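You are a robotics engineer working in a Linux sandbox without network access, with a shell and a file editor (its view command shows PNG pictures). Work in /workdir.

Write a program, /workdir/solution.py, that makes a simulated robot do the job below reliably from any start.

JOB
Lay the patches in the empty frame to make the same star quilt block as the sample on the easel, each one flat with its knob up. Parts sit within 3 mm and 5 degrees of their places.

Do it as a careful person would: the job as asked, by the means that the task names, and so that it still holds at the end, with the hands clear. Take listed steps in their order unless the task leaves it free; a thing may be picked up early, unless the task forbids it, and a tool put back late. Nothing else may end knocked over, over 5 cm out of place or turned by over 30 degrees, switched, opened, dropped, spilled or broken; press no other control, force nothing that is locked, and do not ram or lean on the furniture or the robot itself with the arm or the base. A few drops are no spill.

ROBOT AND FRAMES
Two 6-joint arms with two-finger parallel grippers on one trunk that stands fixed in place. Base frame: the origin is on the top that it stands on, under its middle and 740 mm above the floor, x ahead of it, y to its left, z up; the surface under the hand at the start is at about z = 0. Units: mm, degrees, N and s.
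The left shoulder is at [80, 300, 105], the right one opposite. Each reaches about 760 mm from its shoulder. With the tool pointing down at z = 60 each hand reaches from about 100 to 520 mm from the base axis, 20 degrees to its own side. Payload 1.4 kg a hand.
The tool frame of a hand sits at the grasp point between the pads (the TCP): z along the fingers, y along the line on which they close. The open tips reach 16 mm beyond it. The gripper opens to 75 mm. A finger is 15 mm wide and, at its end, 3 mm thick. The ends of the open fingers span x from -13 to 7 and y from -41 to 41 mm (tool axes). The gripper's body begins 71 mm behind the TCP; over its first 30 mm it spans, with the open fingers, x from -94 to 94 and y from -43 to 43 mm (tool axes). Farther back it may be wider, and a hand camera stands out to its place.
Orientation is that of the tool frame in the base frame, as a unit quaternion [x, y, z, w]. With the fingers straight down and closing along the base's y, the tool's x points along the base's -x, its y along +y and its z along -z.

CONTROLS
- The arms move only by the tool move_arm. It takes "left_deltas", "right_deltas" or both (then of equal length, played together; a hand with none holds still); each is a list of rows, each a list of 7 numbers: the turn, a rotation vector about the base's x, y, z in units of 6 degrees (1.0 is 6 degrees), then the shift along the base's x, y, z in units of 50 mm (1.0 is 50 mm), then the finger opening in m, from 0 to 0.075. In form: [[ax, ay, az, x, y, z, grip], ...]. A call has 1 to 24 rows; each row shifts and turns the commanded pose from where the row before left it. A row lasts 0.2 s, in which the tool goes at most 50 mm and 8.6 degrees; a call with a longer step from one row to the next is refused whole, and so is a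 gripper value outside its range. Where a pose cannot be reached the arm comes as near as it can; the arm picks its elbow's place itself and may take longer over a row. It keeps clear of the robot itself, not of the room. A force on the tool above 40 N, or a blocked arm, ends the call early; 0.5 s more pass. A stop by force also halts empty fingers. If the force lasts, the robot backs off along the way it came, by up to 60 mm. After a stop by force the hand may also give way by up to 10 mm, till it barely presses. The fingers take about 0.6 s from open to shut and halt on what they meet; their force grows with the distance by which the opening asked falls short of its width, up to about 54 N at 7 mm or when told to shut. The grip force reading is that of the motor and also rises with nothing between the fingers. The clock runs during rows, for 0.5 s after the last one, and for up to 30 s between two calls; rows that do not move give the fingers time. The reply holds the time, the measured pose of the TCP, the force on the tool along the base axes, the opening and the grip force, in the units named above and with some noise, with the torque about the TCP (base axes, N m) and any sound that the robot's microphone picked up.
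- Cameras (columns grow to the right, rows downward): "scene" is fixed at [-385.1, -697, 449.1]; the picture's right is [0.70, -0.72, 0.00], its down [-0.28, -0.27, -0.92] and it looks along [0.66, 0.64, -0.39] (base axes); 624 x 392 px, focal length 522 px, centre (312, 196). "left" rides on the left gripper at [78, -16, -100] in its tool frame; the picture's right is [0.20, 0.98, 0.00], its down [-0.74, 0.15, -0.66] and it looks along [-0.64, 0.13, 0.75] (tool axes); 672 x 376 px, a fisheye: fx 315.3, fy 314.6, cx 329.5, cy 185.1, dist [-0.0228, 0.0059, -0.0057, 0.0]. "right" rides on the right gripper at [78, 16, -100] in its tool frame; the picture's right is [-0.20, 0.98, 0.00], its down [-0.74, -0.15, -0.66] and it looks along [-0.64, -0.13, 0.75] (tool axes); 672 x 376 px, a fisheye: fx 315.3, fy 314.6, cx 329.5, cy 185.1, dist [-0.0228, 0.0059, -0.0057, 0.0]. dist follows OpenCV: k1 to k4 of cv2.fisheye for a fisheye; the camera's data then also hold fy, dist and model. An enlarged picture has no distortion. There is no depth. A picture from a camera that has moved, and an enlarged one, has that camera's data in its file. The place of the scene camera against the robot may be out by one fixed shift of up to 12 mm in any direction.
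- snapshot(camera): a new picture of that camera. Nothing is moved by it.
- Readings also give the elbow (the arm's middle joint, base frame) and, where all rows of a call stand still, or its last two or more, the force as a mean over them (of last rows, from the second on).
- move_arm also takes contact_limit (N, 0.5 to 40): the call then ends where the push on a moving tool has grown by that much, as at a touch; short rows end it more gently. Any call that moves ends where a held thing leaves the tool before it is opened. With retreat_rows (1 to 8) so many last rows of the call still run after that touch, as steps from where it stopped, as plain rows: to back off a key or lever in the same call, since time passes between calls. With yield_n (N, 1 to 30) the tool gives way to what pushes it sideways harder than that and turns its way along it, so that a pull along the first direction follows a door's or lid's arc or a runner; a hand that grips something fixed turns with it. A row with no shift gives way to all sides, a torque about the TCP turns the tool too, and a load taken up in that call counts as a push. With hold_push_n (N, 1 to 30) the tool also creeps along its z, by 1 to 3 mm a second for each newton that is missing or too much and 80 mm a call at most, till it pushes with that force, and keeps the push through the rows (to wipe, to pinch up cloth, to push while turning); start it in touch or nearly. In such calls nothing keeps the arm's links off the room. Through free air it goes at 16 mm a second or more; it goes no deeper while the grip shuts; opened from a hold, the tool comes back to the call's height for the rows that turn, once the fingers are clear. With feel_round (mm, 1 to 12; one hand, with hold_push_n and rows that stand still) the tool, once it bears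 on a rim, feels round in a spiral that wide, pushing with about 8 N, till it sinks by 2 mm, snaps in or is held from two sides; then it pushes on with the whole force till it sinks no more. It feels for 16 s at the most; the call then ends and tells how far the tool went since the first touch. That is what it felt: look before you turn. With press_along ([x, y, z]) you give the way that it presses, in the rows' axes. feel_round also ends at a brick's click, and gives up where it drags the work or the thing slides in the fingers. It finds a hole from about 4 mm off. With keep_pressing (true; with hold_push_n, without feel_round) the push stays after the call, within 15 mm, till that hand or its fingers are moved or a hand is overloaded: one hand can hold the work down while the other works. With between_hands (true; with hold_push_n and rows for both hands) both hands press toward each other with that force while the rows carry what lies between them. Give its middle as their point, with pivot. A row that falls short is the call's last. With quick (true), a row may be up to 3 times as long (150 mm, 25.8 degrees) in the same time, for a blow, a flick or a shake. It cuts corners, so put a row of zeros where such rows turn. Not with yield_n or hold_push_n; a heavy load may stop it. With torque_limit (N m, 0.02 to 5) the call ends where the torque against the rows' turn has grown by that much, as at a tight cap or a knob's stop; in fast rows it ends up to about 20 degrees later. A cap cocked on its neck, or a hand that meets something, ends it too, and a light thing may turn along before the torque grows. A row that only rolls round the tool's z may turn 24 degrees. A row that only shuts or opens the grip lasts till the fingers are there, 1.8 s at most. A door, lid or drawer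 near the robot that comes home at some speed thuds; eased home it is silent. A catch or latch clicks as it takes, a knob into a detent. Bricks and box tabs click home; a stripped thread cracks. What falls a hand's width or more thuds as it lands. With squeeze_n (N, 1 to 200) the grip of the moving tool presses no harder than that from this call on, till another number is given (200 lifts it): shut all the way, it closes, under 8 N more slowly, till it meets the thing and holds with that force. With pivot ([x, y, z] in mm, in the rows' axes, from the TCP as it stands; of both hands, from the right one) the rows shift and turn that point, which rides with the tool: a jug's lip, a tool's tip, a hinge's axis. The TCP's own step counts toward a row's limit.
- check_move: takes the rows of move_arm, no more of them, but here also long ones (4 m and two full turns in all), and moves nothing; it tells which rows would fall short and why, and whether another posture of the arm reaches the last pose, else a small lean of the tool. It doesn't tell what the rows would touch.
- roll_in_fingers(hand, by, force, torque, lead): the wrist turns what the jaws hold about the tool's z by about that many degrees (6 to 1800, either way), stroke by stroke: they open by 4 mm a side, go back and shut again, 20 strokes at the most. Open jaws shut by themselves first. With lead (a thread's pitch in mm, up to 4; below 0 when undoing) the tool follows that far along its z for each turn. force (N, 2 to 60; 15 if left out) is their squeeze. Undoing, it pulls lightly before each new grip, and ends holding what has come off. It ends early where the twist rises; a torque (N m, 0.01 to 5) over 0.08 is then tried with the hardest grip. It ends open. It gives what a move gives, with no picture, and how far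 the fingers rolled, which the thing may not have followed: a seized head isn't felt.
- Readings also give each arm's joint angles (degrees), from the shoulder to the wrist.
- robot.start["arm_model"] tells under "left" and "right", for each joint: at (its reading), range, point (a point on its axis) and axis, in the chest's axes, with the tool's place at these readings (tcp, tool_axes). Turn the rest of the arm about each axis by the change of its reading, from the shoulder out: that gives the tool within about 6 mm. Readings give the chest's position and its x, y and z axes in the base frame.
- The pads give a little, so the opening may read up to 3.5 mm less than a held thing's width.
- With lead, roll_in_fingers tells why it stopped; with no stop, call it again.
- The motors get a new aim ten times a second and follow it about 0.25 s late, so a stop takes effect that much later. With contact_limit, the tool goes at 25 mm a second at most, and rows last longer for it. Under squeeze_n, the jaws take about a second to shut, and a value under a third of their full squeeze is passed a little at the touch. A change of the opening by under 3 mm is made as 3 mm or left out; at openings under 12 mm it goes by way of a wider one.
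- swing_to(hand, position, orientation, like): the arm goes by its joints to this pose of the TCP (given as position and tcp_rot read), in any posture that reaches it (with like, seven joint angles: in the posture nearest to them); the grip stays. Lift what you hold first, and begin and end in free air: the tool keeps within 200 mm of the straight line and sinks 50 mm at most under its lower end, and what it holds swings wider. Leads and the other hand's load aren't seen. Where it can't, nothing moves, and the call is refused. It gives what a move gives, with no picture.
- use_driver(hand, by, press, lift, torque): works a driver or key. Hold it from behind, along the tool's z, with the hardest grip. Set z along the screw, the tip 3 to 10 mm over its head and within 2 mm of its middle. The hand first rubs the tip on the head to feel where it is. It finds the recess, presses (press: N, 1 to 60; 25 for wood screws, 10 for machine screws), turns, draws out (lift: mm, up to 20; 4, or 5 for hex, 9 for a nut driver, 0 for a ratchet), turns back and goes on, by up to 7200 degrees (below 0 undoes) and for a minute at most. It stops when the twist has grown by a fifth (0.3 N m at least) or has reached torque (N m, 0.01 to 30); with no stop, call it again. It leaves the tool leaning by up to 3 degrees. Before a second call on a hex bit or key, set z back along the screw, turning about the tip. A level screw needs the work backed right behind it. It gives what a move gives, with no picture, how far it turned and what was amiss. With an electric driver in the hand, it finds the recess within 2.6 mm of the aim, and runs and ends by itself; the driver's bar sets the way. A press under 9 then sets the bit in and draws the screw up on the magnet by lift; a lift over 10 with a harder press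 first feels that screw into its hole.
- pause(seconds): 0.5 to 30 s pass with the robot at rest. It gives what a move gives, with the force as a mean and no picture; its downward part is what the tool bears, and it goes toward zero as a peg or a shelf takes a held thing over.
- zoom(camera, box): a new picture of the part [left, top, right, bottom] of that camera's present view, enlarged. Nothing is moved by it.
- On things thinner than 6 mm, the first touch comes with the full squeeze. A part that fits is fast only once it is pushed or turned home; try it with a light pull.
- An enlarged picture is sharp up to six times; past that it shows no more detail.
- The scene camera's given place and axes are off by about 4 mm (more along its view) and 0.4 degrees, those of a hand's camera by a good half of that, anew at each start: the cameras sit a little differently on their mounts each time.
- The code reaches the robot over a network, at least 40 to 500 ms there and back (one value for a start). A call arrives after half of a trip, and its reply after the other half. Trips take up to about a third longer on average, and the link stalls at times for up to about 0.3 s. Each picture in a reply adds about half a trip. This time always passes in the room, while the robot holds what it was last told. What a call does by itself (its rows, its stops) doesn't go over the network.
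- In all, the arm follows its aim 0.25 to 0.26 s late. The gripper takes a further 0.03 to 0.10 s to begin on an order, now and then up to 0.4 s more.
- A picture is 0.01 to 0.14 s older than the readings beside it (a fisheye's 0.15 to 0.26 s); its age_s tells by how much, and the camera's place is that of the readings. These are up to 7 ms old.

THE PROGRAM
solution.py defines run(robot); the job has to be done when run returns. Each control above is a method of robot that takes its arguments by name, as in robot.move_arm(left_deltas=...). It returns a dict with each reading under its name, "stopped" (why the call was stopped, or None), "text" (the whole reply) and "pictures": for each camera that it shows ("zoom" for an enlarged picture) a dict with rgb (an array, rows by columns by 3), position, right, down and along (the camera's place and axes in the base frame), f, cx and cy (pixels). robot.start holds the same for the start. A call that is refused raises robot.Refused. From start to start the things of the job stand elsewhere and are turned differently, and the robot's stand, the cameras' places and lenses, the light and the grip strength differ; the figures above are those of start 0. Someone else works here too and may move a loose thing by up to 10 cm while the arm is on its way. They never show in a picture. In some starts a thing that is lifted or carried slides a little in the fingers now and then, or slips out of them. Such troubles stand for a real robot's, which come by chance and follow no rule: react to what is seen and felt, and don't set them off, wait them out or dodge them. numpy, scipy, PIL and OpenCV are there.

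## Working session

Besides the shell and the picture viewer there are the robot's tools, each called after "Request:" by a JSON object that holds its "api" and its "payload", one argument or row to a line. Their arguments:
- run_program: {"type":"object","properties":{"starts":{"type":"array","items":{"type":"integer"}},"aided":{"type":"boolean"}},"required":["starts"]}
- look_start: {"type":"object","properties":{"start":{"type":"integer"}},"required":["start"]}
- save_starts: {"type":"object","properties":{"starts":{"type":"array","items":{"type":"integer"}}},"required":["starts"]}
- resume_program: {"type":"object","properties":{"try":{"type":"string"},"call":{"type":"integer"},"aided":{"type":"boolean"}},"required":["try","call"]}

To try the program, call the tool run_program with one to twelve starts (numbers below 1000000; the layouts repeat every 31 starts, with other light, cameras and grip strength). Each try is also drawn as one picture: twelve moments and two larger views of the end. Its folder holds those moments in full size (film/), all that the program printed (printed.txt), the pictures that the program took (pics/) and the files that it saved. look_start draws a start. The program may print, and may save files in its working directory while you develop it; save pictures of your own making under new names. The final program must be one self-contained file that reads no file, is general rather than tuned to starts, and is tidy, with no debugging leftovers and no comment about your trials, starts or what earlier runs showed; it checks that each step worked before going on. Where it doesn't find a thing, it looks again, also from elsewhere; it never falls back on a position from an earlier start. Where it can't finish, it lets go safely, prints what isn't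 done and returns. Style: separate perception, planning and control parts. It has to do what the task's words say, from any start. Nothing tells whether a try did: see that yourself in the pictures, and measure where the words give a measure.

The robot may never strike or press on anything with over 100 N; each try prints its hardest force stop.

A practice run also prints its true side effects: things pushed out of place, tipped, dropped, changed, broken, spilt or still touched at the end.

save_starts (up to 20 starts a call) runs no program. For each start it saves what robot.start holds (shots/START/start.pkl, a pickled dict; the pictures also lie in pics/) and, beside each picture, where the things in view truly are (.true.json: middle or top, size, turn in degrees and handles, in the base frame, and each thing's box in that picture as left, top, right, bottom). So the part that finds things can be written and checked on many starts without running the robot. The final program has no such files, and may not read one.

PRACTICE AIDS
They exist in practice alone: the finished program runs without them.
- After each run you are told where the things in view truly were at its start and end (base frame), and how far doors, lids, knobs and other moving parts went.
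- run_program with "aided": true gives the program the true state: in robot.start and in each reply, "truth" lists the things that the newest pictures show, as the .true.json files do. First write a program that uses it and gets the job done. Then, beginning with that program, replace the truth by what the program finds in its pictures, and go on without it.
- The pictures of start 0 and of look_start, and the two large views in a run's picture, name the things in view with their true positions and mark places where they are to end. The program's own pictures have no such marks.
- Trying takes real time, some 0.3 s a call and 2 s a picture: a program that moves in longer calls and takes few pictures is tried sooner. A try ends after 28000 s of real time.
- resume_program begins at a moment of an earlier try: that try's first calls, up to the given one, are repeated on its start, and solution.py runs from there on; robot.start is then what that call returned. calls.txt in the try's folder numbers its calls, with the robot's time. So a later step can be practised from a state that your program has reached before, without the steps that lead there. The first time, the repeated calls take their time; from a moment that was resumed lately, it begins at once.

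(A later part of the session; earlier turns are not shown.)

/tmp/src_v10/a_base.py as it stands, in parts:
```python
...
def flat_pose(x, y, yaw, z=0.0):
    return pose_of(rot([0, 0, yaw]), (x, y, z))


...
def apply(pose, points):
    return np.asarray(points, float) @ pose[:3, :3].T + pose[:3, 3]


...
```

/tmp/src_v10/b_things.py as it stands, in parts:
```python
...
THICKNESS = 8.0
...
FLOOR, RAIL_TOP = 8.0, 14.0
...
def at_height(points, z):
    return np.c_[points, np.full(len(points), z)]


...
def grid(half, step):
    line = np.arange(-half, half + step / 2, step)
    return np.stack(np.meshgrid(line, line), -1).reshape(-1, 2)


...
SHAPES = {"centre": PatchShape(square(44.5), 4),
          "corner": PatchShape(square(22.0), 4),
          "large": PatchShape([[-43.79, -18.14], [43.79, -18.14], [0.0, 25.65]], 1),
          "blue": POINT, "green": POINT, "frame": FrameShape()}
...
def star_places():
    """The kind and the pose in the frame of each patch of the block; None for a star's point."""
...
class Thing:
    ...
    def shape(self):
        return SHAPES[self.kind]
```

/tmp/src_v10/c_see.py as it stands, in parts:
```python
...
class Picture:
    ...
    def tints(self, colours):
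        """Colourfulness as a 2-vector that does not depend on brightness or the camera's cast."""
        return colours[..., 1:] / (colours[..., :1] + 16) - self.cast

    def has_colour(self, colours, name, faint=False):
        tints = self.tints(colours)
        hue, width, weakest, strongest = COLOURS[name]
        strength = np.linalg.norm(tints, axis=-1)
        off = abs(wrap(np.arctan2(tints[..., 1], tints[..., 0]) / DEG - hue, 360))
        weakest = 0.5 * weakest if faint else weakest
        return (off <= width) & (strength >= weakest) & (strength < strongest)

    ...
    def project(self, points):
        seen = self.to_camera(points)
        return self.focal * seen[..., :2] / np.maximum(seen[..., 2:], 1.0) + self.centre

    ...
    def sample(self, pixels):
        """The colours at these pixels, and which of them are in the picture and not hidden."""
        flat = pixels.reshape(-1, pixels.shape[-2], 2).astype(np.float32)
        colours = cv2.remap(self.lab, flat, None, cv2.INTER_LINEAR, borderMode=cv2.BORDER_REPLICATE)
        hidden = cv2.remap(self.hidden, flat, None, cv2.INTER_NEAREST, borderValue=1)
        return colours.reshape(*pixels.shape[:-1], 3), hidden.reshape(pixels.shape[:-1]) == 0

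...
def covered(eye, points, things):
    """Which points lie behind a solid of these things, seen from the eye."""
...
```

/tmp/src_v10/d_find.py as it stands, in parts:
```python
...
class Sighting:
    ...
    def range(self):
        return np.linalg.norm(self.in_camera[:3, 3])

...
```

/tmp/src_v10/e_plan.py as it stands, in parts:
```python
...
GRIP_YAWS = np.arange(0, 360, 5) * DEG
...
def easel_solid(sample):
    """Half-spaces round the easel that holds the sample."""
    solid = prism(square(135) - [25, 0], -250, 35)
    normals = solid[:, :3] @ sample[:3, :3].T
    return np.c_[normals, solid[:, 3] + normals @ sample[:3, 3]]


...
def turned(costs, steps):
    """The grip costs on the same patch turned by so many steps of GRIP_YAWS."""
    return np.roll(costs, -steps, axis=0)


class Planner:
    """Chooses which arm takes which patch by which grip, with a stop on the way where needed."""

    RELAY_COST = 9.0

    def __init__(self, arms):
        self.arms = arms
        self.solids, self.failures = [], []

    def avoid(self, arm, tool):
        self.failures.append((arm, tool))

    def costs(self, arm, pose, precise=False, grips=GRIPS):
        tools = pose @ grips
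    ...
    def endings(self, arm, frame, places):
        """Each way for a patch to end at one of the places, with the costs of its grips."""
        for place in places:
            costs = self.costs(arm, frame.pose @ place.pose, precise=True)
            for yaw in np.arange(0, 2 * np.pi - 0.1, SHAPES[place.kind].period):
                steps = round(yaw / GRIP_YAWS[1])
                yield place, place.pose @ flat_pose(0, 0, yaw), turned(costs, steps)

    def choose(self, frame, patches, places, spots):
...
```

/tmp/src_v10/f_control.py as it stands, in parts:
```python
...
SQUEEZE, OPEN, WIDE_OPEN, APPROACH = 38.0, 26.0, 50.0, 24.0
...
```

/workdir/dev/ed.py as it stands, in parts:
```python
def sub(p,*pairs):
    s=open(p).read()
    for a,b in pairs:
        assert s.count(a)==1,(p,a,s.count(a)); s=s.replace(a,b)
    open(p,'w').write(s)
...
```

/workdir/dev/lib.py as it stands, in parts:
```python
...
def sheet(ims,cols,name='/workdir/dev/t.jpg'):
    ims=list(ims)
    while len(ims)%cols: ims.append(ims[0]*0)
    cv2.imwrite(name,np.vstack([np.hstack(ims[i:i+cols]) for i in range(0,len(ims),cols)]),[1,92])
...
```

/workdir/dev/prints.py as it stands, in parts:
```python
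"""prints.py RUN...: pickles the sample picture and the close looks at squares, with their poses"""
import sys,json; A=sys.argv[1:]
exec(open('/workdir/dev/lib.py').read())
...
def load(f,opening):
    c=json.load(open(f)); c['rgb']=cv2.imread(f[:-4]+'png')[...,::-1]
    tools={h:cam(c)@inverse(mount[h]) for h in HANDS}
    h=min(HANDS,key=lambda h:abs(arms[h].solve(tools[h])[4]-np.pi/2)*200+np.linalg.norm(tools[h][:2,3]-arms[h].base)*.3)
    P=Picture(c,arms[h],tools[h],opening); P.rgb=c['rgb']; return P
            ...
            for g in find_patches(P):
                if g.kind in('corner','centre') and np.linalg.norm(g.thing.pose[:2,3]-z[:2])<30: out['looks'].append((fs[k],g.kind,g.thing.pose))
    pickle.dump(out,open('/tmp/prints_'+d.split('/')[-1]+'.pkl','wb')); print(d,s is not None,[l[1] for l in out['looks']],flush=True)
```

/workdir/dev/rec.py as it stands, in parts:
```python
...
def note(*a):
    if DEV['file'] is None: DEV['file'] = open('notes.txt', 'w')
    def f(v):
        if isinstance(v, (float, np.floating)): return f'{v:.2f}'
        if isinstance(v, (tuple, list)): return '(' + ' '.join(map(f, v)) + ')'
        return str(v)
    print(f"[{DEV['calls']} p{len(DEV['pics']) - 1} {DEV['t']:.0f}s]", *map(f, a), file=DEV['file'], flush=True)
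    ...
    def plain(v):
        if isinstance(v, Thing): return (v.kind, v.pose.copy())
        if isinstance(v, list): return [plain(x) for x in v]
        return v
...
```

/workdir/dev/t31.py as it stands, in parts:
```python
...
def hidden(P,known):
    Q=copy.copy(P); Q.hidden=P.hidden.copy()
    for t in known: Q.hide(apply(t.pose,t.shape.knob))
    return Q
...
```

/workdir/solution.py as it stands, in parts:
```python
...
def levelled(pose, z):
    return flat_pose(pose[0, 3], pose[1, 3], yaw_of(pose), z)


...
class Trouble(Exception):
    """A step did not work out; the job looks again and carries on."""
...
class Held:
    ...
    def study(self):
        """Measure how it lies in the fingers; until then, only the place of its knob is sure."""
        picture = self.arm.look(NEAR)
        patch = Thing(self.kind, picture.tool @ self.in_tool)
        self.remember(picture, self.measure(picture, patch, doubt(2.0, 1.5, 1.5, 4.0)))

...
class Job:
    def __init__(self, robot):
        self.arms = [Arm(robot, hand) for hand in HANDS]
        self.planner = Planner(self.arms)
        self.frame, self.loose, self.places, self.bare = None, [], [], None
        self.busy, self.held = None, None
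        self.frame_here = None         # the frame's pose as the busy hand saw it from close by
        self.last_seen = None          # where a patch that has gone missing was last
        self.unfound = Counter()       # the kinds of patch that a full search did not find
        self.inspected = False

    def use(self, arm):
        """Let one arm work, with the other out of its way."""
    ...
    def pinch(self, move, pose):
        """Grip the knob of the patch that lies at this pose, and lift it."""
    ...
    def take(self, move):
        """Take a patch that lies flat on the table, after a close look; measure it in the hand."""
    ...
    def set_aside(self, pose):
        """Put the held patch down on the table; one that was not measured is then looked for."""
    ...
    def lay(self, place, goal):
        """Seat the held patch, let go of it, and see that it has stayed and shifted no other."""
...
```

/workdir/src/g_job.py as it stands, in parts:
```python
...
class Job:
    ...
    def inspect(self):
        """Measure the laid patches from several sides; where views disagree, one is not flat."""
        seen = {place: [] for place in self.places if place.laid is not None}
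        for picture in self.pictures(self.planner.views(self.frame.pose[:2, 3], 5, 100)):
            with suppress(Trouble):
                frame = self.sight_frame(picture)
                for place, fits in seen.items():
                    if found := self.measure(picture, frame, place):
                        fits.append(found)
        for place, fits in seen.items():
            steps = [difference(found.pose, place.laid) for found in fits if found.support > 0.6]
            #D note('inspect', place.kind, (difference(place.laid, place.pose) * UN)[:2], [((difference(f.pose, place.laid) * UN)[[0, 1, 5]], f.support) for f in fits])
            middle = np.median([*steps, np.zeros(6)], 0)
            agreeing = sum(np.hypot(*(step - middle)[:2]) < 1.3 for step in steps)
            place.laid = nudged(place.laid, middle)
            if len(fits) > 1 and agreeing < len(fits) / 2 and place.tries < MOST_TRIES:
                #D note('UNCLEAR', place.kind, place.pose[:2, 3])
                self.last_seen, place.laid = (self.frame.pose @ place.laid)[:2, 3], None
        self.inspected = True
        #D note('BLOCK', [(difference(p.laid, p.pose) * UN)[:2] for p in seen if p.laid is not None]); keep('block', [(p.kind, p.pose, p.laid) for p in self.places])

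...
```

```bash
cd /workdir && export OMP_NUM_THREADS=1 OPENBLAS_NUM_THREADS=1 && sed -n '/^class Sighting/,/^def patch_blobs/p' solution.py | head -40; sed -n '/^def chart/,/^$/p' solution.py;  sed -n '/^def merge/,/^$/p' solution.py; sed -n 940,1003p solution.py
```

```text
class Sighting:
    """A thing as one picture shows it, kept in the camera's axes."""
    picture: Picture
    kind: str
    in_camera: np.ndarray
    root: np.ndarray          # turns a step of that pose into standard deviations
    thing: Thing = None

    @classmethod
    def of(cls, picture, kind, found):
        ray = found.pose[:3, 3] - picture.eye
        bias = doubt(0.4, 0.4, 0.3, 0.2) if kind == "frame" else doubt(
            0.5, 0.5, 2.0, 1.0, ray, 0.02 * np.linalg.norm(ray))
        spread = np.linalg.inv(found.information + 1e-6 * np.eye(6)) + bias
        root = np.linalg.inv(np.linalg.cholesky(spread)) @ np.kron(np.eye(2), picture.pose[:3, :3])
        return cls(picture, kind, inverse(picture.pose) @ found.pose, root)

    @property
    def range(self):
        return np.linalg.norm(self.in_camera[:3, 3])

    @property
    def on_table(self):
        """The level pose on the table that lies on this line of sight."""
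        pose, eye = self.picture.pose @ self.in_camera, self.picture.eye
        top = apply(pose, [0, 0, THICKNESS])
        place = eye + (top - eye) * (eye[2] - THICKNESS) / max(eye[2] - top[2], 1.0)
        return flat_pose(place[0], place[1], yaw_of(pose))


def hull_of(points):
    return cv2.convexHull(np.asarray(points, np.float32))[:, 0]


def middle_of(hull):
    moments = cv2.moments(hull)
    return np.array([moments["m10"], moments["m01"]]) / max(moments["m00"], 1e-6)


def match_outline(blob, kind, eye):
def chart(arms, pictures):
    """Calibrate the arms on the pictures; give the frame (or None) and the loose patches."""
    for tilt, gates in ((4.0, (0.22, 0.14, 0.08)), (1.0, (0.08, 0.06))):
        sightings = [s for picture in pictures for s in find_patches(picture, tilt=tilt)]
        for gate in gates:
            chosen = [s for s in sightings if gate < 0.2 or s.range < 290]
            adjust(arms, group(chosen, gate), chosen)
            for picture in set(pictures) - {s.picture for s in chosen}:
                picture.recalibrate()
    frame = Thing("frame", find_frame(pictures))
    if frame.pose is None:
        frame = None
    for picture in pictures if frame else ():
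        if distance(picture.pose, frame.pose) < 380:
            found = fit(picture, frame, doubt(3.5, 3.0, 1.0, 1.5))
            if found and found.support > 0.8 and found.shown > 0.35:
                sightings.append(Sighting.of(picture, "frame", found))
    things = group(sightings, 0.07)
    adjust(arms, things, sightings)
    things.sort(key=lambda thing: -sum(1 / s.range for s in sightings if s.thing is thing))
    frame = next((thing for thing in things if thing.kind == "frame"), None)
    patches = []
    for thing in things:
        alike = sum(patch.kind == thing.kind for patch in patches)
        if alike < COUNTS.get(thing.kind, 0) and all(
                distance(thing.pose, patch.pose) > 25 for patch in patches):
            patches.append(thing)
    return frame, patches

                for picture, (colours, shown) in zip(pictures, views))
    densest = cv2.minMaxLoc(cv2.GaussianBlur(cloth, (0, 0), 10 / step))[3]
    spot = spot - half + step * np.array(densest)
    poses = [shifted(pose, [*spot, floor])
             for pose in resting_poses() for floor in (0, FLOOR, FLOOR + THICKNESS)]
    pose, share = match_silhouette(pictures, kind, poses, 25.0)
    return pose if share > 0.4 and tilt_of(pose) > 60 * DEG else None


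def is_same(thing, kind, pose, gate):
    turned = abs(wrap(yaw_of(pose) - yaw_of(thing.pose), thing.shape.period))
    return thing.kind == kind and distance(thing.pose, pose) < gate and turned < 20 * DEG


def group(sightings, gate):
    """Tell which sightings show the same thing; the gate is a share of their range."""
    things = []
    for sighting in sorted(sightings, key=lambda s: s.range):
        pose = sighting.on_table
        same = [t for t in things if is_same(t, sighting.kind, pose, gate * sighting.range)]
        if not same:
            same = [Thing(sighting.kind, pose)]
            things += same
        sighting.thing = min(same, key=lambda t: distance(t.pose, pose))
    return things


def adjust(arms, things, sightings, rounds=5):
    """Fit the arms' errors, each picture's own play and the things' places to all sightings."""
    pictures = list(dict.fromkeys(s.picture for s in sightings))
    play = np.r_[[0.9] * 3, [0.25 * DEG] * 3]
    sizes, places = [], {}
    for owners, size in ((arms, Kinematics.ERROR_SIZES), (pictures, play), (things, [1e3] * 3)):
        for owner in owners:
            places[owner] = slice(len(sizes), len(sizes) + len(size))
            sizes += list(size)
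    values, stiffness = np.zeros(len(sizes)), 1 / np.square(sizes)
    for arm in arms:
        values[places[arm]] = arm.errors
    for round_ in range(rounds):
        by_errors = {}
        for picture in pictures:
            picture.recalibrate()
            by_errors[picture] = np.array([
                difference(picture.arm.camera_pose(picture.joints, picture.read,
                                                   picture.arm.errors + step), picture.pose)
                for step in np.eye(len(Kinematics.ERROR_SIZES)) * 1e-3]).T * 1e3
            picture.pose = nudged(picture.pose, values[places[picture]])
        normal, pull = np.diag(stiffness), -stiffness * values
        for s in sightings:
            seen, pose = s.picture.pose @ s.in_camera, s.thing.pose
            turn = yaw_of(seen) - yaw_of(pose)
            pose = pose @ flat_pose(0, 0, turn - wrap(turn, s.thing.shape.period))
            whiten = s.root @ np.kron(np.eye(2), s.picture.pose[:3, :3].T)
            by_camera = -np.eye(6)
            by_camera[:3, 3:] = -np.cross(np.eye(3), seen[:3, 3] - s.picture.eye).T
            slopes = np.zeros((6, len(sizes)))
            slopes[:, places[s.thing]] = whiten[:, [0, 1, 5]]
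            slopes[:, places[s.picture]] = whiten @ by_camera
            slopes[:, places[s.picture.arm]] = whiten @ by_camera @ by_errors[s.picture]
            miss = whiten @ difference(seen, pose)
            weight = 1 / (1 + miss @ miss / (12 + 400 / 5 ** round_))
            normal += weight * slopes.T @ slopes
            pull += weight * slopes.T @ miss
```

```bash
cd /workdir && export OMP_NUM_THREADS=1 OPENBLAS_NUM_THREADS=1 && sed -i 's/g.thing.pose\[:2,3\]/(P.pose@g.in_camera)[:2,3]/; s/g.kind,g.thing.pose/g.kind,P.pose@g.in_camera/' dev/prints.py && time python3 dev/prints.py 037 035 && cat > dev/prints2.py <<'EOF'
import sys; A=sys.argv[1:]; __name__='x'; exec(open('/workdir/dev/prints.py').read().replace("A=sys.argv[1:]","pass"))
def crop(P,pose,half,n=150):
    g=np.linspace(half,-half,n); X,Y=np.meshgrid(g,g,indexing='ij')
    px=P.project(apply(pose,np.stack([X,Y,THICKNESS+0*X],-1).reshape(-1,3))).astype(np.float32).reshape(n,n,2)
    return np.ascontiguousarray(cv2.remap(np.ascontiguousarray(P.rgb),px,None,cv2.INTER_CUBIC)[...,::-1])
ims=[]
for f in sorted(glob.glob('/tmp/prints_037*'))[:6]:
    o=pickle.load(open(f,'rb')); P=load(o['sample'][0],20); S=o['sample'][1]
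    row=[crop(P,S@flat_pose(*pl[:2,3],0,FLOOR),SHAPES[k].outline.max()*1.1) for k,pl in star_places() if k in('centre','corner')]
    row+=[crop(load(l[0],OPEN),l[2],SHAPES[l[1]].outline.max()*1.1) for l in o['looks'][:5]]
    row+=[row[0]*0]*(10-len(row)); ims+=row
sheet(ims,10)
EOF
python3 dev/prints2.py
```

```text
/workdir/runs/035_start170 True ['corner', 'corner', 'corner', 'corner', 'centre']
/workdir/runs/035_start171 True ['corner', 'corner', 'corner', 'corner', 'centre']
/workdir/runs/035_start172 True ['corner', 'corner', 'corner', 'corner', 'centre']
/workdir/runs/035_start173 True ['corner', 'corner', 'corner', 'corner', 'centre']
/workdir/runs/035_start174 True ['corner', 'corner', 'corner', 'corner', 'centre']
/workdir/runs/035_start175 True ['corner', 'corner', 'corner', 'corner', 'centre', 'centre']
/workdir/runs/035_start176 True ['corner', 'corner', 'corner', 'corner', 'centre']
/workdir/runs/035_start177 True ['corner', 'corner', 'corner', 'corner', 'centre']
/workdir/runs/035_start178 True ['corner', 'corner', 'corner', 'corner', 'centre']
/workdir/runs/035_start179 True ['corner', 'corner', 'corner', 'corner', 'centre']
/workdir/runs/035_start180 True ['corner', 'corner', 'corner', 'corner', 'centre']
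/workdir/runs/035_start181 True ['corner', 'corner', 'corner', 'corner', 'centre']
/workdir/runs/037_start182 True ['corner', 'corner', 'corner', 'corner', 'centre']
/workdir/runs/037_start183 True ['corner', 'corner', 'corner', 'corner', 'centre']
/workdir/runs/037_start184 True ['corner', 'corner', 'corner', 'corner', 'centre']
/workdir/runs/037_start185 True ['corner', 'corner', 'corner', 'corner', 'centre']
/workdir/runs/037_start186 True ['corner', 'corner', 'corner', 'corner', 'centre']
/workdir/runs/037_start187 True ['corner', 'corner', 'corner', 'corner', 'centre']
/workdir/runs/037_start188 True ['corner', 'corner', 'corner', 'corner', 'centre']
/workdir/runs/037_start189 True ['corner', 'corner', 'corner', 'corner', 'centre']
/workdir/runs/037_start190 True ['corner', 'corner', 'corner', 'corner', 'centre']
/workdir/runs/037_start191 True ['corner', 'corner', 'corner', 'corner', 'centre']
/workdir/runs/037_start192 True ['corner', 'corner', 'corner', 'corner', 'centre']
/workdir/runs/037_start193 True ['corner', 'corner', 'corner', 'corner', 'centre']
real	2m11.778s
user	1m55.190s
sys	0m3.358s
```

View /workdir/dev/t.jpg

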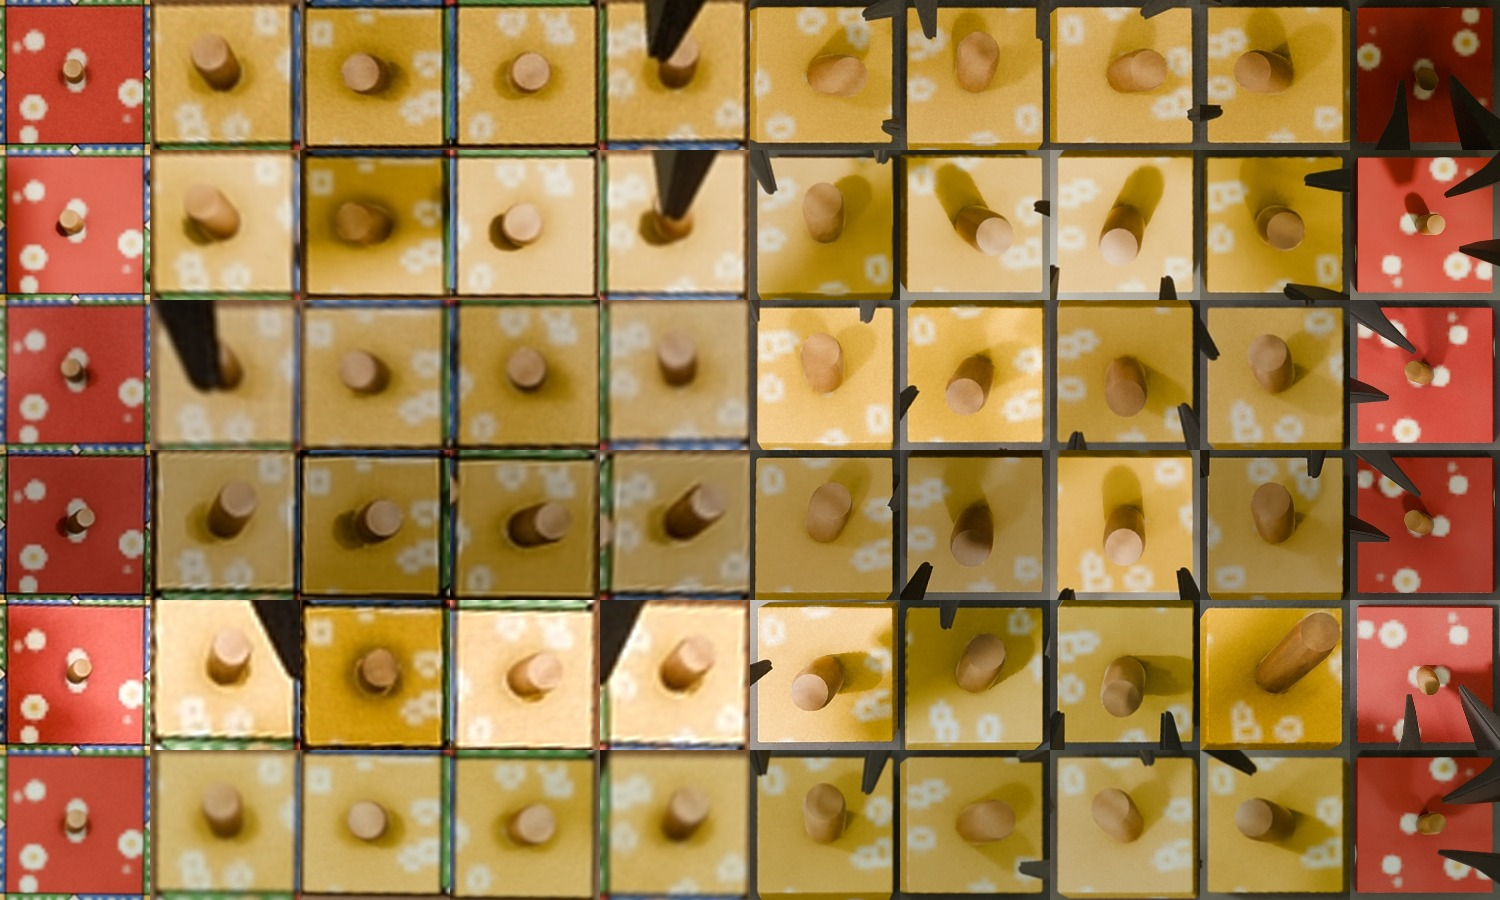

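```bash
cd /workdir && export OMP_NUM_THREADS=1 OPENBLAS_NUM_THREADS=1 && cat > dev/prints3.py <<'EOF'
import sys; A=sys.argv[1:]; __name__='x'; exec(open('/workdir/dev/prints.py').read().replace("A=sys.argv[1:]","pass"))
def figures(picture, patch, mode, sig):
    half = patch.shape.outline.max() - 2.0
    points = apply(patch.pose, at_height(grid(half, half / 20), THICKNESS))
    colours, shown = picture.sample(picture.project(points))
    shown &= ~covered(picture.eye, points, [patch])
    if mode=='tint': v=-np.linalg.norm(picture.tints(colours),axis=1)
    elif mode=='log': v=-np.log(0.1+np.linalg.norm(picture.tints(colours),axis=1))
    elif mode=='light': v=np.log(colours[:,0]+16)
    elif mode=='chroma': v=-np.log(5+np.linalg.norm(picture.tints(colours),axis=1)*(colours[:,0]+16))
    shown &= picture.has_colour(colours,patch.kind,faint=True)|(colours[:,0]>np.median(colours[:,0]))
    v,shown=np.float32([v,shown]).reshape(2,41,41)
    total,weight=(cv2.GaussianBlur(l,(0,0),sig) for l in (v*shown,shown))
    return (v-total/(weight+1e-6))*shown
def scores(p,models,pad=3):
    out=[]
    for k in range(4):
        q=np.ascontiguousarray(np.rot90(p,k))
        out.append(np.mean([cv2.matchTemplate(np.pad(m,pad),q,cv2.TM_CCORR_NORMED).max() for m in models]))
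    return np.array(out)
data=[]
for f in sorted(glob.glob('/tmp/prints_03*')):
    o=pickle.load(open(f,'rb')); P=load(o['sample'][0],20); S=o['sample'][1]
    data.append((f[-12:-4],P,S,[(load(l[0],OPEN),l[1],l[2]) for l in o['looks']]))
res={}
for mode in('tint','log','light','chroma'):
  for sig in (2.5,4,6):
    rows=[]
    for name,P,S,looks in data:
        M={k:[figures(P,Thing(k,S@pl),mode,sig) for kk,pl in star_places() if kk==k] for k in('centre','corner')}
        for Q,k,pose in looks:
            s=scores(figures(Q,Thing(k,pose),mode,sig),M[k]); t=np.sort(s); rows.append((k=='centre',s.argmax(),t[-1],t[-1]-t[-2]))
    r=np.array(rows); res[mode,sig]=r
    ref=res['tint',2.5]
    for c in(0,1):
        m=r[:,0]==c; print(mode,sig,'centre' if c else 'corner','disagree',(r[m,1]!=ref[m,1]).sum(),'best',np.percentile(r[m,2],[0,5,50]),'margin',np.percentile(r[m,3],[0,5,50]))
EOF
time python3 dev/prints3.py
```

```text
tint 2.5 corner disagree 0 best [0.18 0.23 0.55] margin [0.01 0.11 0.31]
tint 2.5 centre disagree 0 best [0.61 0.63 0.8 ] margin [0.37 0.44 0.61]
tint 4 corner disagree 1 best [0.22 0.28 0.6 ] margin [0.01 0.09 0.29]
tint 4 centre disagree 0 best [0.66 0.66 0.82] margin [0.37 0.4  0.57]
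tint 6 corner disagree 1 best [0.24 0.3  0.63] margin [0.   0.06 0.28]
tint 6 centre disagree 0 best [0.67 0.69 0.82] margin [0.35 0.37 0.54]
log 2.5 corner disagree 0 best [0.33 0.44 0.61] margin [0.18 0.22 0.33]
log 2.5 centre disagree 0 best [0.65 0.67 0.85] margin [0.42 0.48 0.65]
log 4 corner disagree 0 best [0.36 0.5  0.68] margin [0.15 0.21 0.33]
log 4 centre disagree 0 best [0.68 0.69 0.86] margin [0.41 0.43 0.62]
log 6 corner disagree 0 best [0.36 0.51 0.71] margin [0.14 0.2  0.32]
log 6 centre disagree 0 best [0.71 0.71 0.86] margin [0.39 0.4  0.58]
light 2.5 corner disagree 11 best [0.09 0.11 0.25] margin [0.   0.   0.06]
light 2.5 centre disagree 0 best [0.34 0.5  0.75] margin [0.12 0.31 0.59]
light 4 corner disagree 8 best [0.12 0.14 0.3 ] margin [0.   0.01 0.06]
light 4 centre disagree 0 best [0.39 0.54 0.76] margin [0.14 0.34 0.56]
light 6 corner disagree 15 best [0.15 0.17 0.34] margin [0.   0.   0.06]
light 6 centre disagree 0 best [0.4  0.54 0.76] margin [0.13 0.32 0.54]
chroma 2.5 corner disagree 0 best [0.4  0.47 0.62] margin [0.12 0.23 0.32]
chroma 2.5 centre disagree 0 best [0.62 0.62 0.83] margin [0.41 0.44 0.64]
chroma 4 corner disagree 0 best [0.48 0.53 0.68] margin [0.13 0.22 0.33]
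chroma 4 centre disagree 0 best [0.65 0.66 0.83] margin [0.4  0.41 0.61]
chroma 6 corner disagree 0 best [0.48 0.55 0.71] margin [0.15 0.22 0.34]
chroma 6 centre disagree 0 best [0.66 0.69 0.82] margin [0.38 0.39 0.57]
real	0m17.100s
user	0m14.213s
sys	0m0.907s
```

```bash
cd /workdir && cat dev/ed.py | head -20; grep -n "def pattern_of" -A 12 src/c_see.py; grep -n "    def take" -A 22 src/g_job.py; grep -n "self.take(move)" -B3 -A6 src/g_job.py; grep -n "def study_sample" -A 22 src/g_job.py; sed -n 1,30p solution.py; grep -n "def travel" -A 32 solution.py
```

```text
def sub(p,*pairs):
    s=open(p).read()
    for a,b in pairs:
        assert s.count(a)==1,(p,a,s.count(a)); s=s.replace(a,b)
    open(p,'w').write(s)
def cut(p,a,b,new):
    s=open(p).read(); i=s.index(a); j=s.index(b,i); open(p,'w').write(s[:i]+new+s[j:])
g='src/g_job.py'
371:def pattern_of(picture, patch):
372-    """The print on a patch's face, free of broad shading, on a grid; zero where it is hidden."""
373-    points = at_height(grid(patch.shape.radius, 1.0), THICKNESS)
374-    placed = apply(patch.pose, points)
375-    colours, shown = picture.sample(picture.project(placed))
376-    shown &= outside_by(patch.shape.outline, points) < -1.5
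377-    shown &= ~covered(picture.eye, placed, [patch])
378-    size = int(len(points) ** 0.5)
379-    light, shown = np.float32([np.log(colours[:, 0] + 16), shown]).reshape(2, size, size)
380-    total, weight = (cv2.GaussianBlur(layer, (0, 0), 2.5) for layer in (light * shown, shown))
381-    return (light - total / (weight + 1e-6)) * shown
382-
383-
304:    def take(self, move):
305-        """Take a patch that lies flat on the table, after a close look; measure it in the hand."""
306-        patch = move.patch
307-        self.reach_over(move)
308-        self.loose.remove(patch)
309-        picture = move.arm.look(NEAR)
310-        ray = patch.pose[:3, 3] - picture.eye
311-        spreads = [doubt(3.5, 2.0, 0.8, 4.0, ray, depth) for depth in (7, 0)]
312-        found = max((fit(picture, patch, spread) for spread in spreads), key=support_of)
313-        #D note('pick', found and (difference(found.pose, patch.pose) * UN, found.support, found.shown))
314-        if support_of(found) < 0.58 or not looks_like(picture, Thing(patch.kind, found.pose)):
315-            raise Trouble(f"the {patch.kind} patch is not where it was")
316-        #D show(picture, Thing(patch.kind, found.pose))
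317-        self.pinch(move, levelled(found.pose, found.pose[2, 3]))
318-        self.held.study()
319-
320-    def clear_away(self, patch):
321-        """Carry a patch that lies amiss to a free spot on the table, going by its knob alone."""
322-        self.last_seen = patch.pose[:2, 3]
323-        move = self.best_move(self.planner.choose, self.frame, [patch], [], self.spots)
324-        if move is None:
325-            raise Trouble(f"a {patch.kind} patch lies out of reach")
326-        #D note('MOVE', patch.kind, move.arm.hand, move.cost, patch.pose[:2, 3], move.goal[:2, 3], 'relay CLEAR', 'lean', np.arcsin(-move.grip[2, 0]) / DEG)
489-            self.clear_away(patch)
490-        elif move := self.next_move():
491-            #D note('MOVE', move.patch.kind, move.arm.hand, move.cost, move.patch.pose[:2, 3], move.goal[:2, 3], 'lay' if move.place else 'relay', 'lean', np.arcsin(-move.grip[2, 0]) / DEG)
492:            self.take(move)
493-            if move.place:
494-                self.lay(move.place, move.goal)
495-            else:
496-                self.set_aside(move.goal)
497-        elif not self.inspected:
498-            self.inspect()
140:    def study_sample(self):
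141-        """Read which colour each point of the star has."""
142-        views = self.viewpoints(SAMPLE_LOOKS)
143-        views.sort(key=lambda view: abs(apply(view[1], [0, 0, 230])[1] - self.frame.pose[1, 3]))
144-        votes = 0
145-        for picture in self.pictures(views, AHEAD):
146-            seen = read_sample(picture)
147-            #D note('sample', (), seen and (seen[0][:3, 3], seen[0][:3, 2], ''.join('?bg'[v] for v, (k, _) in zip(seen[1], star_places()) if not k)))
148-            if seen:
149-                votes = votes + seen[1]
150-                places = [Place(kind or {1: "blue", -1: "green"}.get(np.sign(vote)), pose)
151-                          for vote, (kind, pose) in zip(votes, star_places())]
152-                if Counter(place.kind for place in places) == COUNTS:
153-                    self.places = places
154-                    self.planner.solids.append(easel_solid(seen[0]))
155-                    return
156-        raise Trouble("the sample could not be read")
157-
158-    def look_for_patches(self, views, lenient=False):
159-        """Add the missing patches that lie flat on the table in these views; gives the pictures."""
160-        pictures = []
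161-        for picture in self.pictures(views):
162-            pictures.append(picture)
"""Lay the quilt patches in the empty frame so that they match the sample on the easel.

The hand cameras survey the table, which also calibrates both arms. Each patch is then taken by
its knob, measured in the hand, lined up with its place by sight and lowered. The outer ring goes
in first, against the frame's walls, which leaves the widest gap for the centre.

Parts: geometry, perception, planning, control, the job. Lengths are in mm; poses are 4 x 4.
"""
import itertools
from collections import Counter
from contextlib import suppress
from dataclasses import dataclass

import cv2
import numpy as np
from scipy.spatial.transform import Rotation

# ======================================================================================
# Geometry
# ======================================================================================

DEG = np.pi / 180
HANDS = ("left", "right")
TOOL_DOWN = np.diag([-1.0, 1.0, -1.0])


def rot(vector):
    return cv2.Rodrigues(np.asarray(vector, float))[0]


1503:    def travel(self, pose):
1504-        self.goal = pose
1505-        try:
1506-            self.go(*self.way_to(pose))
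1507-        except OutOfReach:
1508-            self.swing_clear()
1509-            raise
1510-
1511-    def can_reach(self, pose):
1512-        """Whether the controller would bring the hand down on this pose, and just round it."""
1513-        way = [self.aim_for(point) for point in self.way_to(raised(pose, APPROACH))]
1514-        aims, entry = self.arcs(way, 30.0), len(self.arcs(way[:-2], 30.0))
1515-        chosen = np.unique(np.r_[np.linspace(0, entry, 5), np.linspace(entry, len(aims), 13)] // 1)
1516-        aims = [aims[int(number) - 1] for number in chosen[1:]]
1517-        aims += [self.eased(self.aim_for(shifted(pose, by)))
1518-                 for z in (APPROACH, 0) for by in at_height(circle(3.0, 4), z)]
1519-        try:
1520-            reply = self.robot.check_move(**self.rows_to(aims)[0])
1521-        except self.robot.Refused:
1522-            return True
1523-        return "fall short" not in reply["text"]
1524-
1525-    def come_down(self, pose, drop, press=0.0):
1526-        """Come down on a pose from above, which leaves the joints' friction the same each time."""
1527-        self.go(raised(pose, drop), raised(pose, -press), speed=4.0)
1528-
1529-    def settle(self, pose, within, drop=7.0):
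1530-        """Come down on a pose in free air until the readings agree with it."""
1531-        for _ in range(4):
1532-            self.come_down(pose, drop)
1533-            miss = difference(self.eased(self.reading_for(pose)), self.reading)
1534-            if np.linalg.norm(miss[:3]) > 20:
1535-                raise Trouble(f"the {self.hand} arm does not get to its goal")
```

```bash
cd /workdir && export OMP_NUM_THREADS=1 OPENBLAS_NUM_THREADS=1 && cat > /tmp/e.py <<'EOF'
exec(open('dev/ed.py').read())
sub('src/c_see.py',
('''def pattern_of(picture, patch):
    """The print on a patch's face, free of broad shading, on a grid; zero where it is hidden."""
''','''def detail_of(values, shown):
    """Values on a square grid, free of broad shading; zero where they are not shown."""
    size = int(len(values) ** 0.5)
    values, shown = np.float32([values, shown]).reshape(2, size, size)
    total, weight = (cv2.GaussianBlur(layer, (0, 0), 2.5) for layer in (values * shown, shown))
    return (values - total / (weight + 1e-6)) * shown


def print_of(picture, patch):
    """The pale figures on a square patch, told by colour so that shadows do not count."""
    half = patch.shape.outline.max() - 2.0
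    points = apply(patch.pose, at_height(grid(half, half / 20), THICKNESS))
    colours, shown = picture.sample(picture.project(points))
    bright = colours[:, 0] > np.median(colours[:, 0])
    shown &= bright | picture.has_colour(colours, patch.kind, faint=True)
    shown &= ~covered(picture.eye, points, [patch])
    return detail_of(-np.log(0.1 + np.linalg.norm(picture.tints(colours), axis=1)), shown)


def quarters_to_match(own, models):
    """By how many quarters to turn a square's axes for its print to match; 0 if it is not plain."""
    scores = [np.mean([cv2.matchTemplate(np.pad(model, 3), np.rot90(own, quarters).copy(),
                                         cv2.TM_CCORR_NORMED).max() for model in models])
              for quarters in range(4)]
    second, best = sorted(scores)[2:]
    return np.argmax(scores) if best > second + 0.08 else 0


def pattern_of(picture, patch):
    """The light and dark of a patch's face, on a grid of millimetres."""
'''),
('''    size = int(len(points) ** 0.5)
    light, shown = np.float32([np.log(colours[:, 0] + 16), shown]).reshape(2, size, size)
    total, weight = (cv2.GaussianBlur(layer, (0, 0), 2.5) for layer in (light * shown, shown))
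    return (light - total / (weight + 1e-6)) * shown
''','''    return detail_of(np.log(colours[:, 0] + 16), shown)
'''))
sub('src/e_plan.py',
('''    RELAY_COST = 9.0
''','''    RELAY_COST = 9.0
    TURNED_PRINT_COST = 30.0
'''),
('''                steps = round(yaw / GRIP_YAWS[1])
                yield place, place.pose @ flat_pose(0, 0, yaw), turned(costs, steps)
''','''                steps, extra = round(yaw / GRIP_YAWS[1]), self.TURNED_PRINT_COST * (yaw > 0)
                yield place, place.pose @ flat_pose(0, 0, yaw), turned(costs, steps) + extra
'''))
sub(g,
('''        self.inspected = False

    def use(''','''        self.prints = {}               # by kind of square: the sample's prints, in their places' axes
        self.oriented = set()          # the squares whose axes have been turned to their print
        self.inspected = False

    def use('''),
('''        """Read which colour each point of the star has."""
''','''        """Read which colour each point of the star has, and how the squares' prints lie."""
'''),
('''                    self.places = places
                    self.planner.solids.append(easel_solid(seen[0]))
                    return
        raise Trouble("the sample could not be read")
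''','''                    break
        else:
            raise Trouble("the sample could not be read")
        self.places = places
        self.planner.solids.append(easel_solid(seen[0]))
        for kind in ("centre", "corner"):
            self.prints[kind] = [print_of(picture, Thing(kind, seen[0] @ place.pose))
                                 for place in places if place.kind == kind]
'''),
('''    def take(self, move):
        """Take a patch that lies flat on the table, after a close look; measure it in the hand."""
''','''    def reorient(self, patch, picture, pose):
        """Turn a square's axes to its print, as seen at this pose; gives whether they changed."""
        if patch.kind not in self.prints or patch in self.oriented:
            return False
        own = print_of(picture, Thing(patch.kind, pose))
        quarters = quarters_to_match(own, self.prints[patch.kind])
        #D note('PRINT', patch.kind, int(quarters))
        if quarters:
            patch.pose = patch.pose @ flat_pose(0, 0, quarters * np.pi / 2)
            self.oriented.add(patch)
        return quarters > 0

    def carry(self, move):
        """Bring a patch that lies flat to its goal, unless a close look calls for a new plan."""
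'''),
('''        self.pinch(move, levelled(found.pose, found.pose[2, 3]))
        self.held.study()
''','''        if self.reorient(patch, picture, found.pose):
            self.loose.append(patch)
            return
        self.pinch(move, levelled(found.pose, found.pose[2, 3]))
        self.held.study()
        if move.place:
            self.lay(move.place, move.goal)
        else:
            self.set_aside(move.goal)
'''),
('''            self.take(move)
            if move.place:
                self.lay(move.place, move.goal)
            else:
                self.set_aside(move.goal)
''','''            self.carry(move)
'''))
EOF
python3 /tmp/e.py && python3 dev/build.py final && awk 'length>100' solution.py; grep -n "def way_to" -A 22 solution.py; grep -n "def note" -A 14 dev/*.py src/*.py | head -40; grep -n "MOVE" -A8 dev/ev.py | head -50
```

```text
2141 lines
        self.prints = {}               # by kind of square: the sample's prints, in their places' axes
1508:    def way_to(self, pose):
1509-        out, back = self.way_out(self.pose), self.way_out(pose)
1510-        if distance(self.pose, pose) < 100 and distance(*out) + distance(*back) < 30:
1511-            return [out[0], back[0], pose]
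1512-        return [*out, *back[::-1], pose]
1513-
1514-    def swing_clear(self):
1515-        """Get out of a cramped place by the joints, on a way that the controller finds."""
1516-        high, gate = self.way_out(self.pose)
1517-        with suppress(OutOfReach):
1518-            self.go(high)
1519-        for pose in (gate, self.polar(0, 300, MOUNT_HEIGHT)) if self.pose[2, 3] > 60 else ():
1520-            aim = self.eased(self.aim_for(pose))
1521-            with suppress(self.robot.Refused):
1522-                self.take_readings(self.robot.swing_to(
1523-                    hand=self.hand, position=aim[:3, 3].tolist(),
1524-                    orientation=Rotation.from_matrix(aim[:3, :3]).as_quat().tolist(),
1525-                    like=np.insert(self.solve(aim) / DEG, 2, 0).tolist()))
1526-                self.aim = aim
1527-                return
1528-
1529-    def travel(self, pose):
1530-        self.goal = pose
dev/rec.py:7:def note(*a):
dev/rec.py-8-    if DEV['file'] is None: DEV['file'] = open('notes.txt', 'w')
dev/rec.py-9-    def f(v):
dev/rec.py-10-        if isinstance(v, (float, np.floating)): return f'{v:.2f}'
dev/rec.py-11-        if isinstance(v, (tuple, list)): return '(' + ' '.join(map(f, v)) + ')'
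dev/rec.py-12-        return str(v)
dev/rec.py-13-    print(f"[{DEV['calls']} p{len(DEV['pics']) - 1} {DEV['t']:.0f}s]", *map(f, a), file=DEV['file'], flush=True)
dev/rec.py-14-def keep(name, *a):
dev/rec.py-15-    def plain(v):
dev/rec.py-16-        if isinstance(v, Thing): return (v.kind, v.pose.copy())
dev/rec.py-17-        if isinstance(v, list): return [plain(x) for x in v]
dev/rec.py-18-        return v
dev/rec.py-19-    DEV['keep'].append((name, len(DEV['pics']) - 1, *map(plain, a))); finish()
dev/rec.py-20-def show(picture, thing): DEV['shows'].append((picture.number, thing.kind, inverse(picture.pose) @ thing.pose))
dev/rec.py-21-def truth_in_frame(place):
12:        if k=='MOVE': w=r.split(); s=f'\n{c}/p{p} {w[0][:3]}{w[1][0].upper()}{"* RIGHT" if "RIGHT" in r else "* CLEAR" if "CLEAR" in r else "*" if "relay" in r else ""}({v[1]:.0f},{v[2]:.0f})'
13-        elif k=='DROP': s=f'DROP {r.split()[0]}({v[0]:.0f},{v[1]:.0f},{v[2]:.0f})'
14-        elif k=='KNOB': s='k-' if 'False' in r else f'K[p{p} {v[1]} ({v[2]:.0f},{v[3]:.0f},{v[4]:.0f})]'
15-        elif k=='TIPPED': s=f'TP[p{p} {v[0]} {v[1]:.0f}° ({v[2]:.0f},{v[3]:.0f},{v[4]:.0f})]'
16-        elif k=='corner': s=f'c[{v[0]} {v[1]},{v[2]}]'
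17-        elif k=='RESULT': s='=> '+r
18-        elif k=='SLIDE': s='SLIDE'+r.replace(' ',',').replace(',,',',')
19-        elif k=='inhand' and moved: s=f'ih[{np.linalg.norm(v[:3]):.1f}mm {np.linalg.norm(v[3:6]):.0f}° {v[6]}]' if v and (np.linalg.norm(v[:3])>1.5 or np.linalg.norm(v[3:6])>4 or v[6]<.7) else None if v else 'ih-None'
20-        elif k=='TROUBLE' and r!='dropped': s='T:'+r.replace('the ','').replace('patch ','')[:34]
```

```bash
cd /workdir && sed -i "s/# by kind of square: the sample's prints, in their places' axes/# the prints of the sample's squares, by kind/" src/g_job.py && python3 dev/build.py final && awk 'length>100' solution.py; python3 dev/build.py && sed -i "s/        elif k=='RESULT': s='=> '+r/        elif k=='PRINT': s='Q'+r.split()[-1]\n&/" dev/ev.py
```

```text
2141 lines
2218 lines
```

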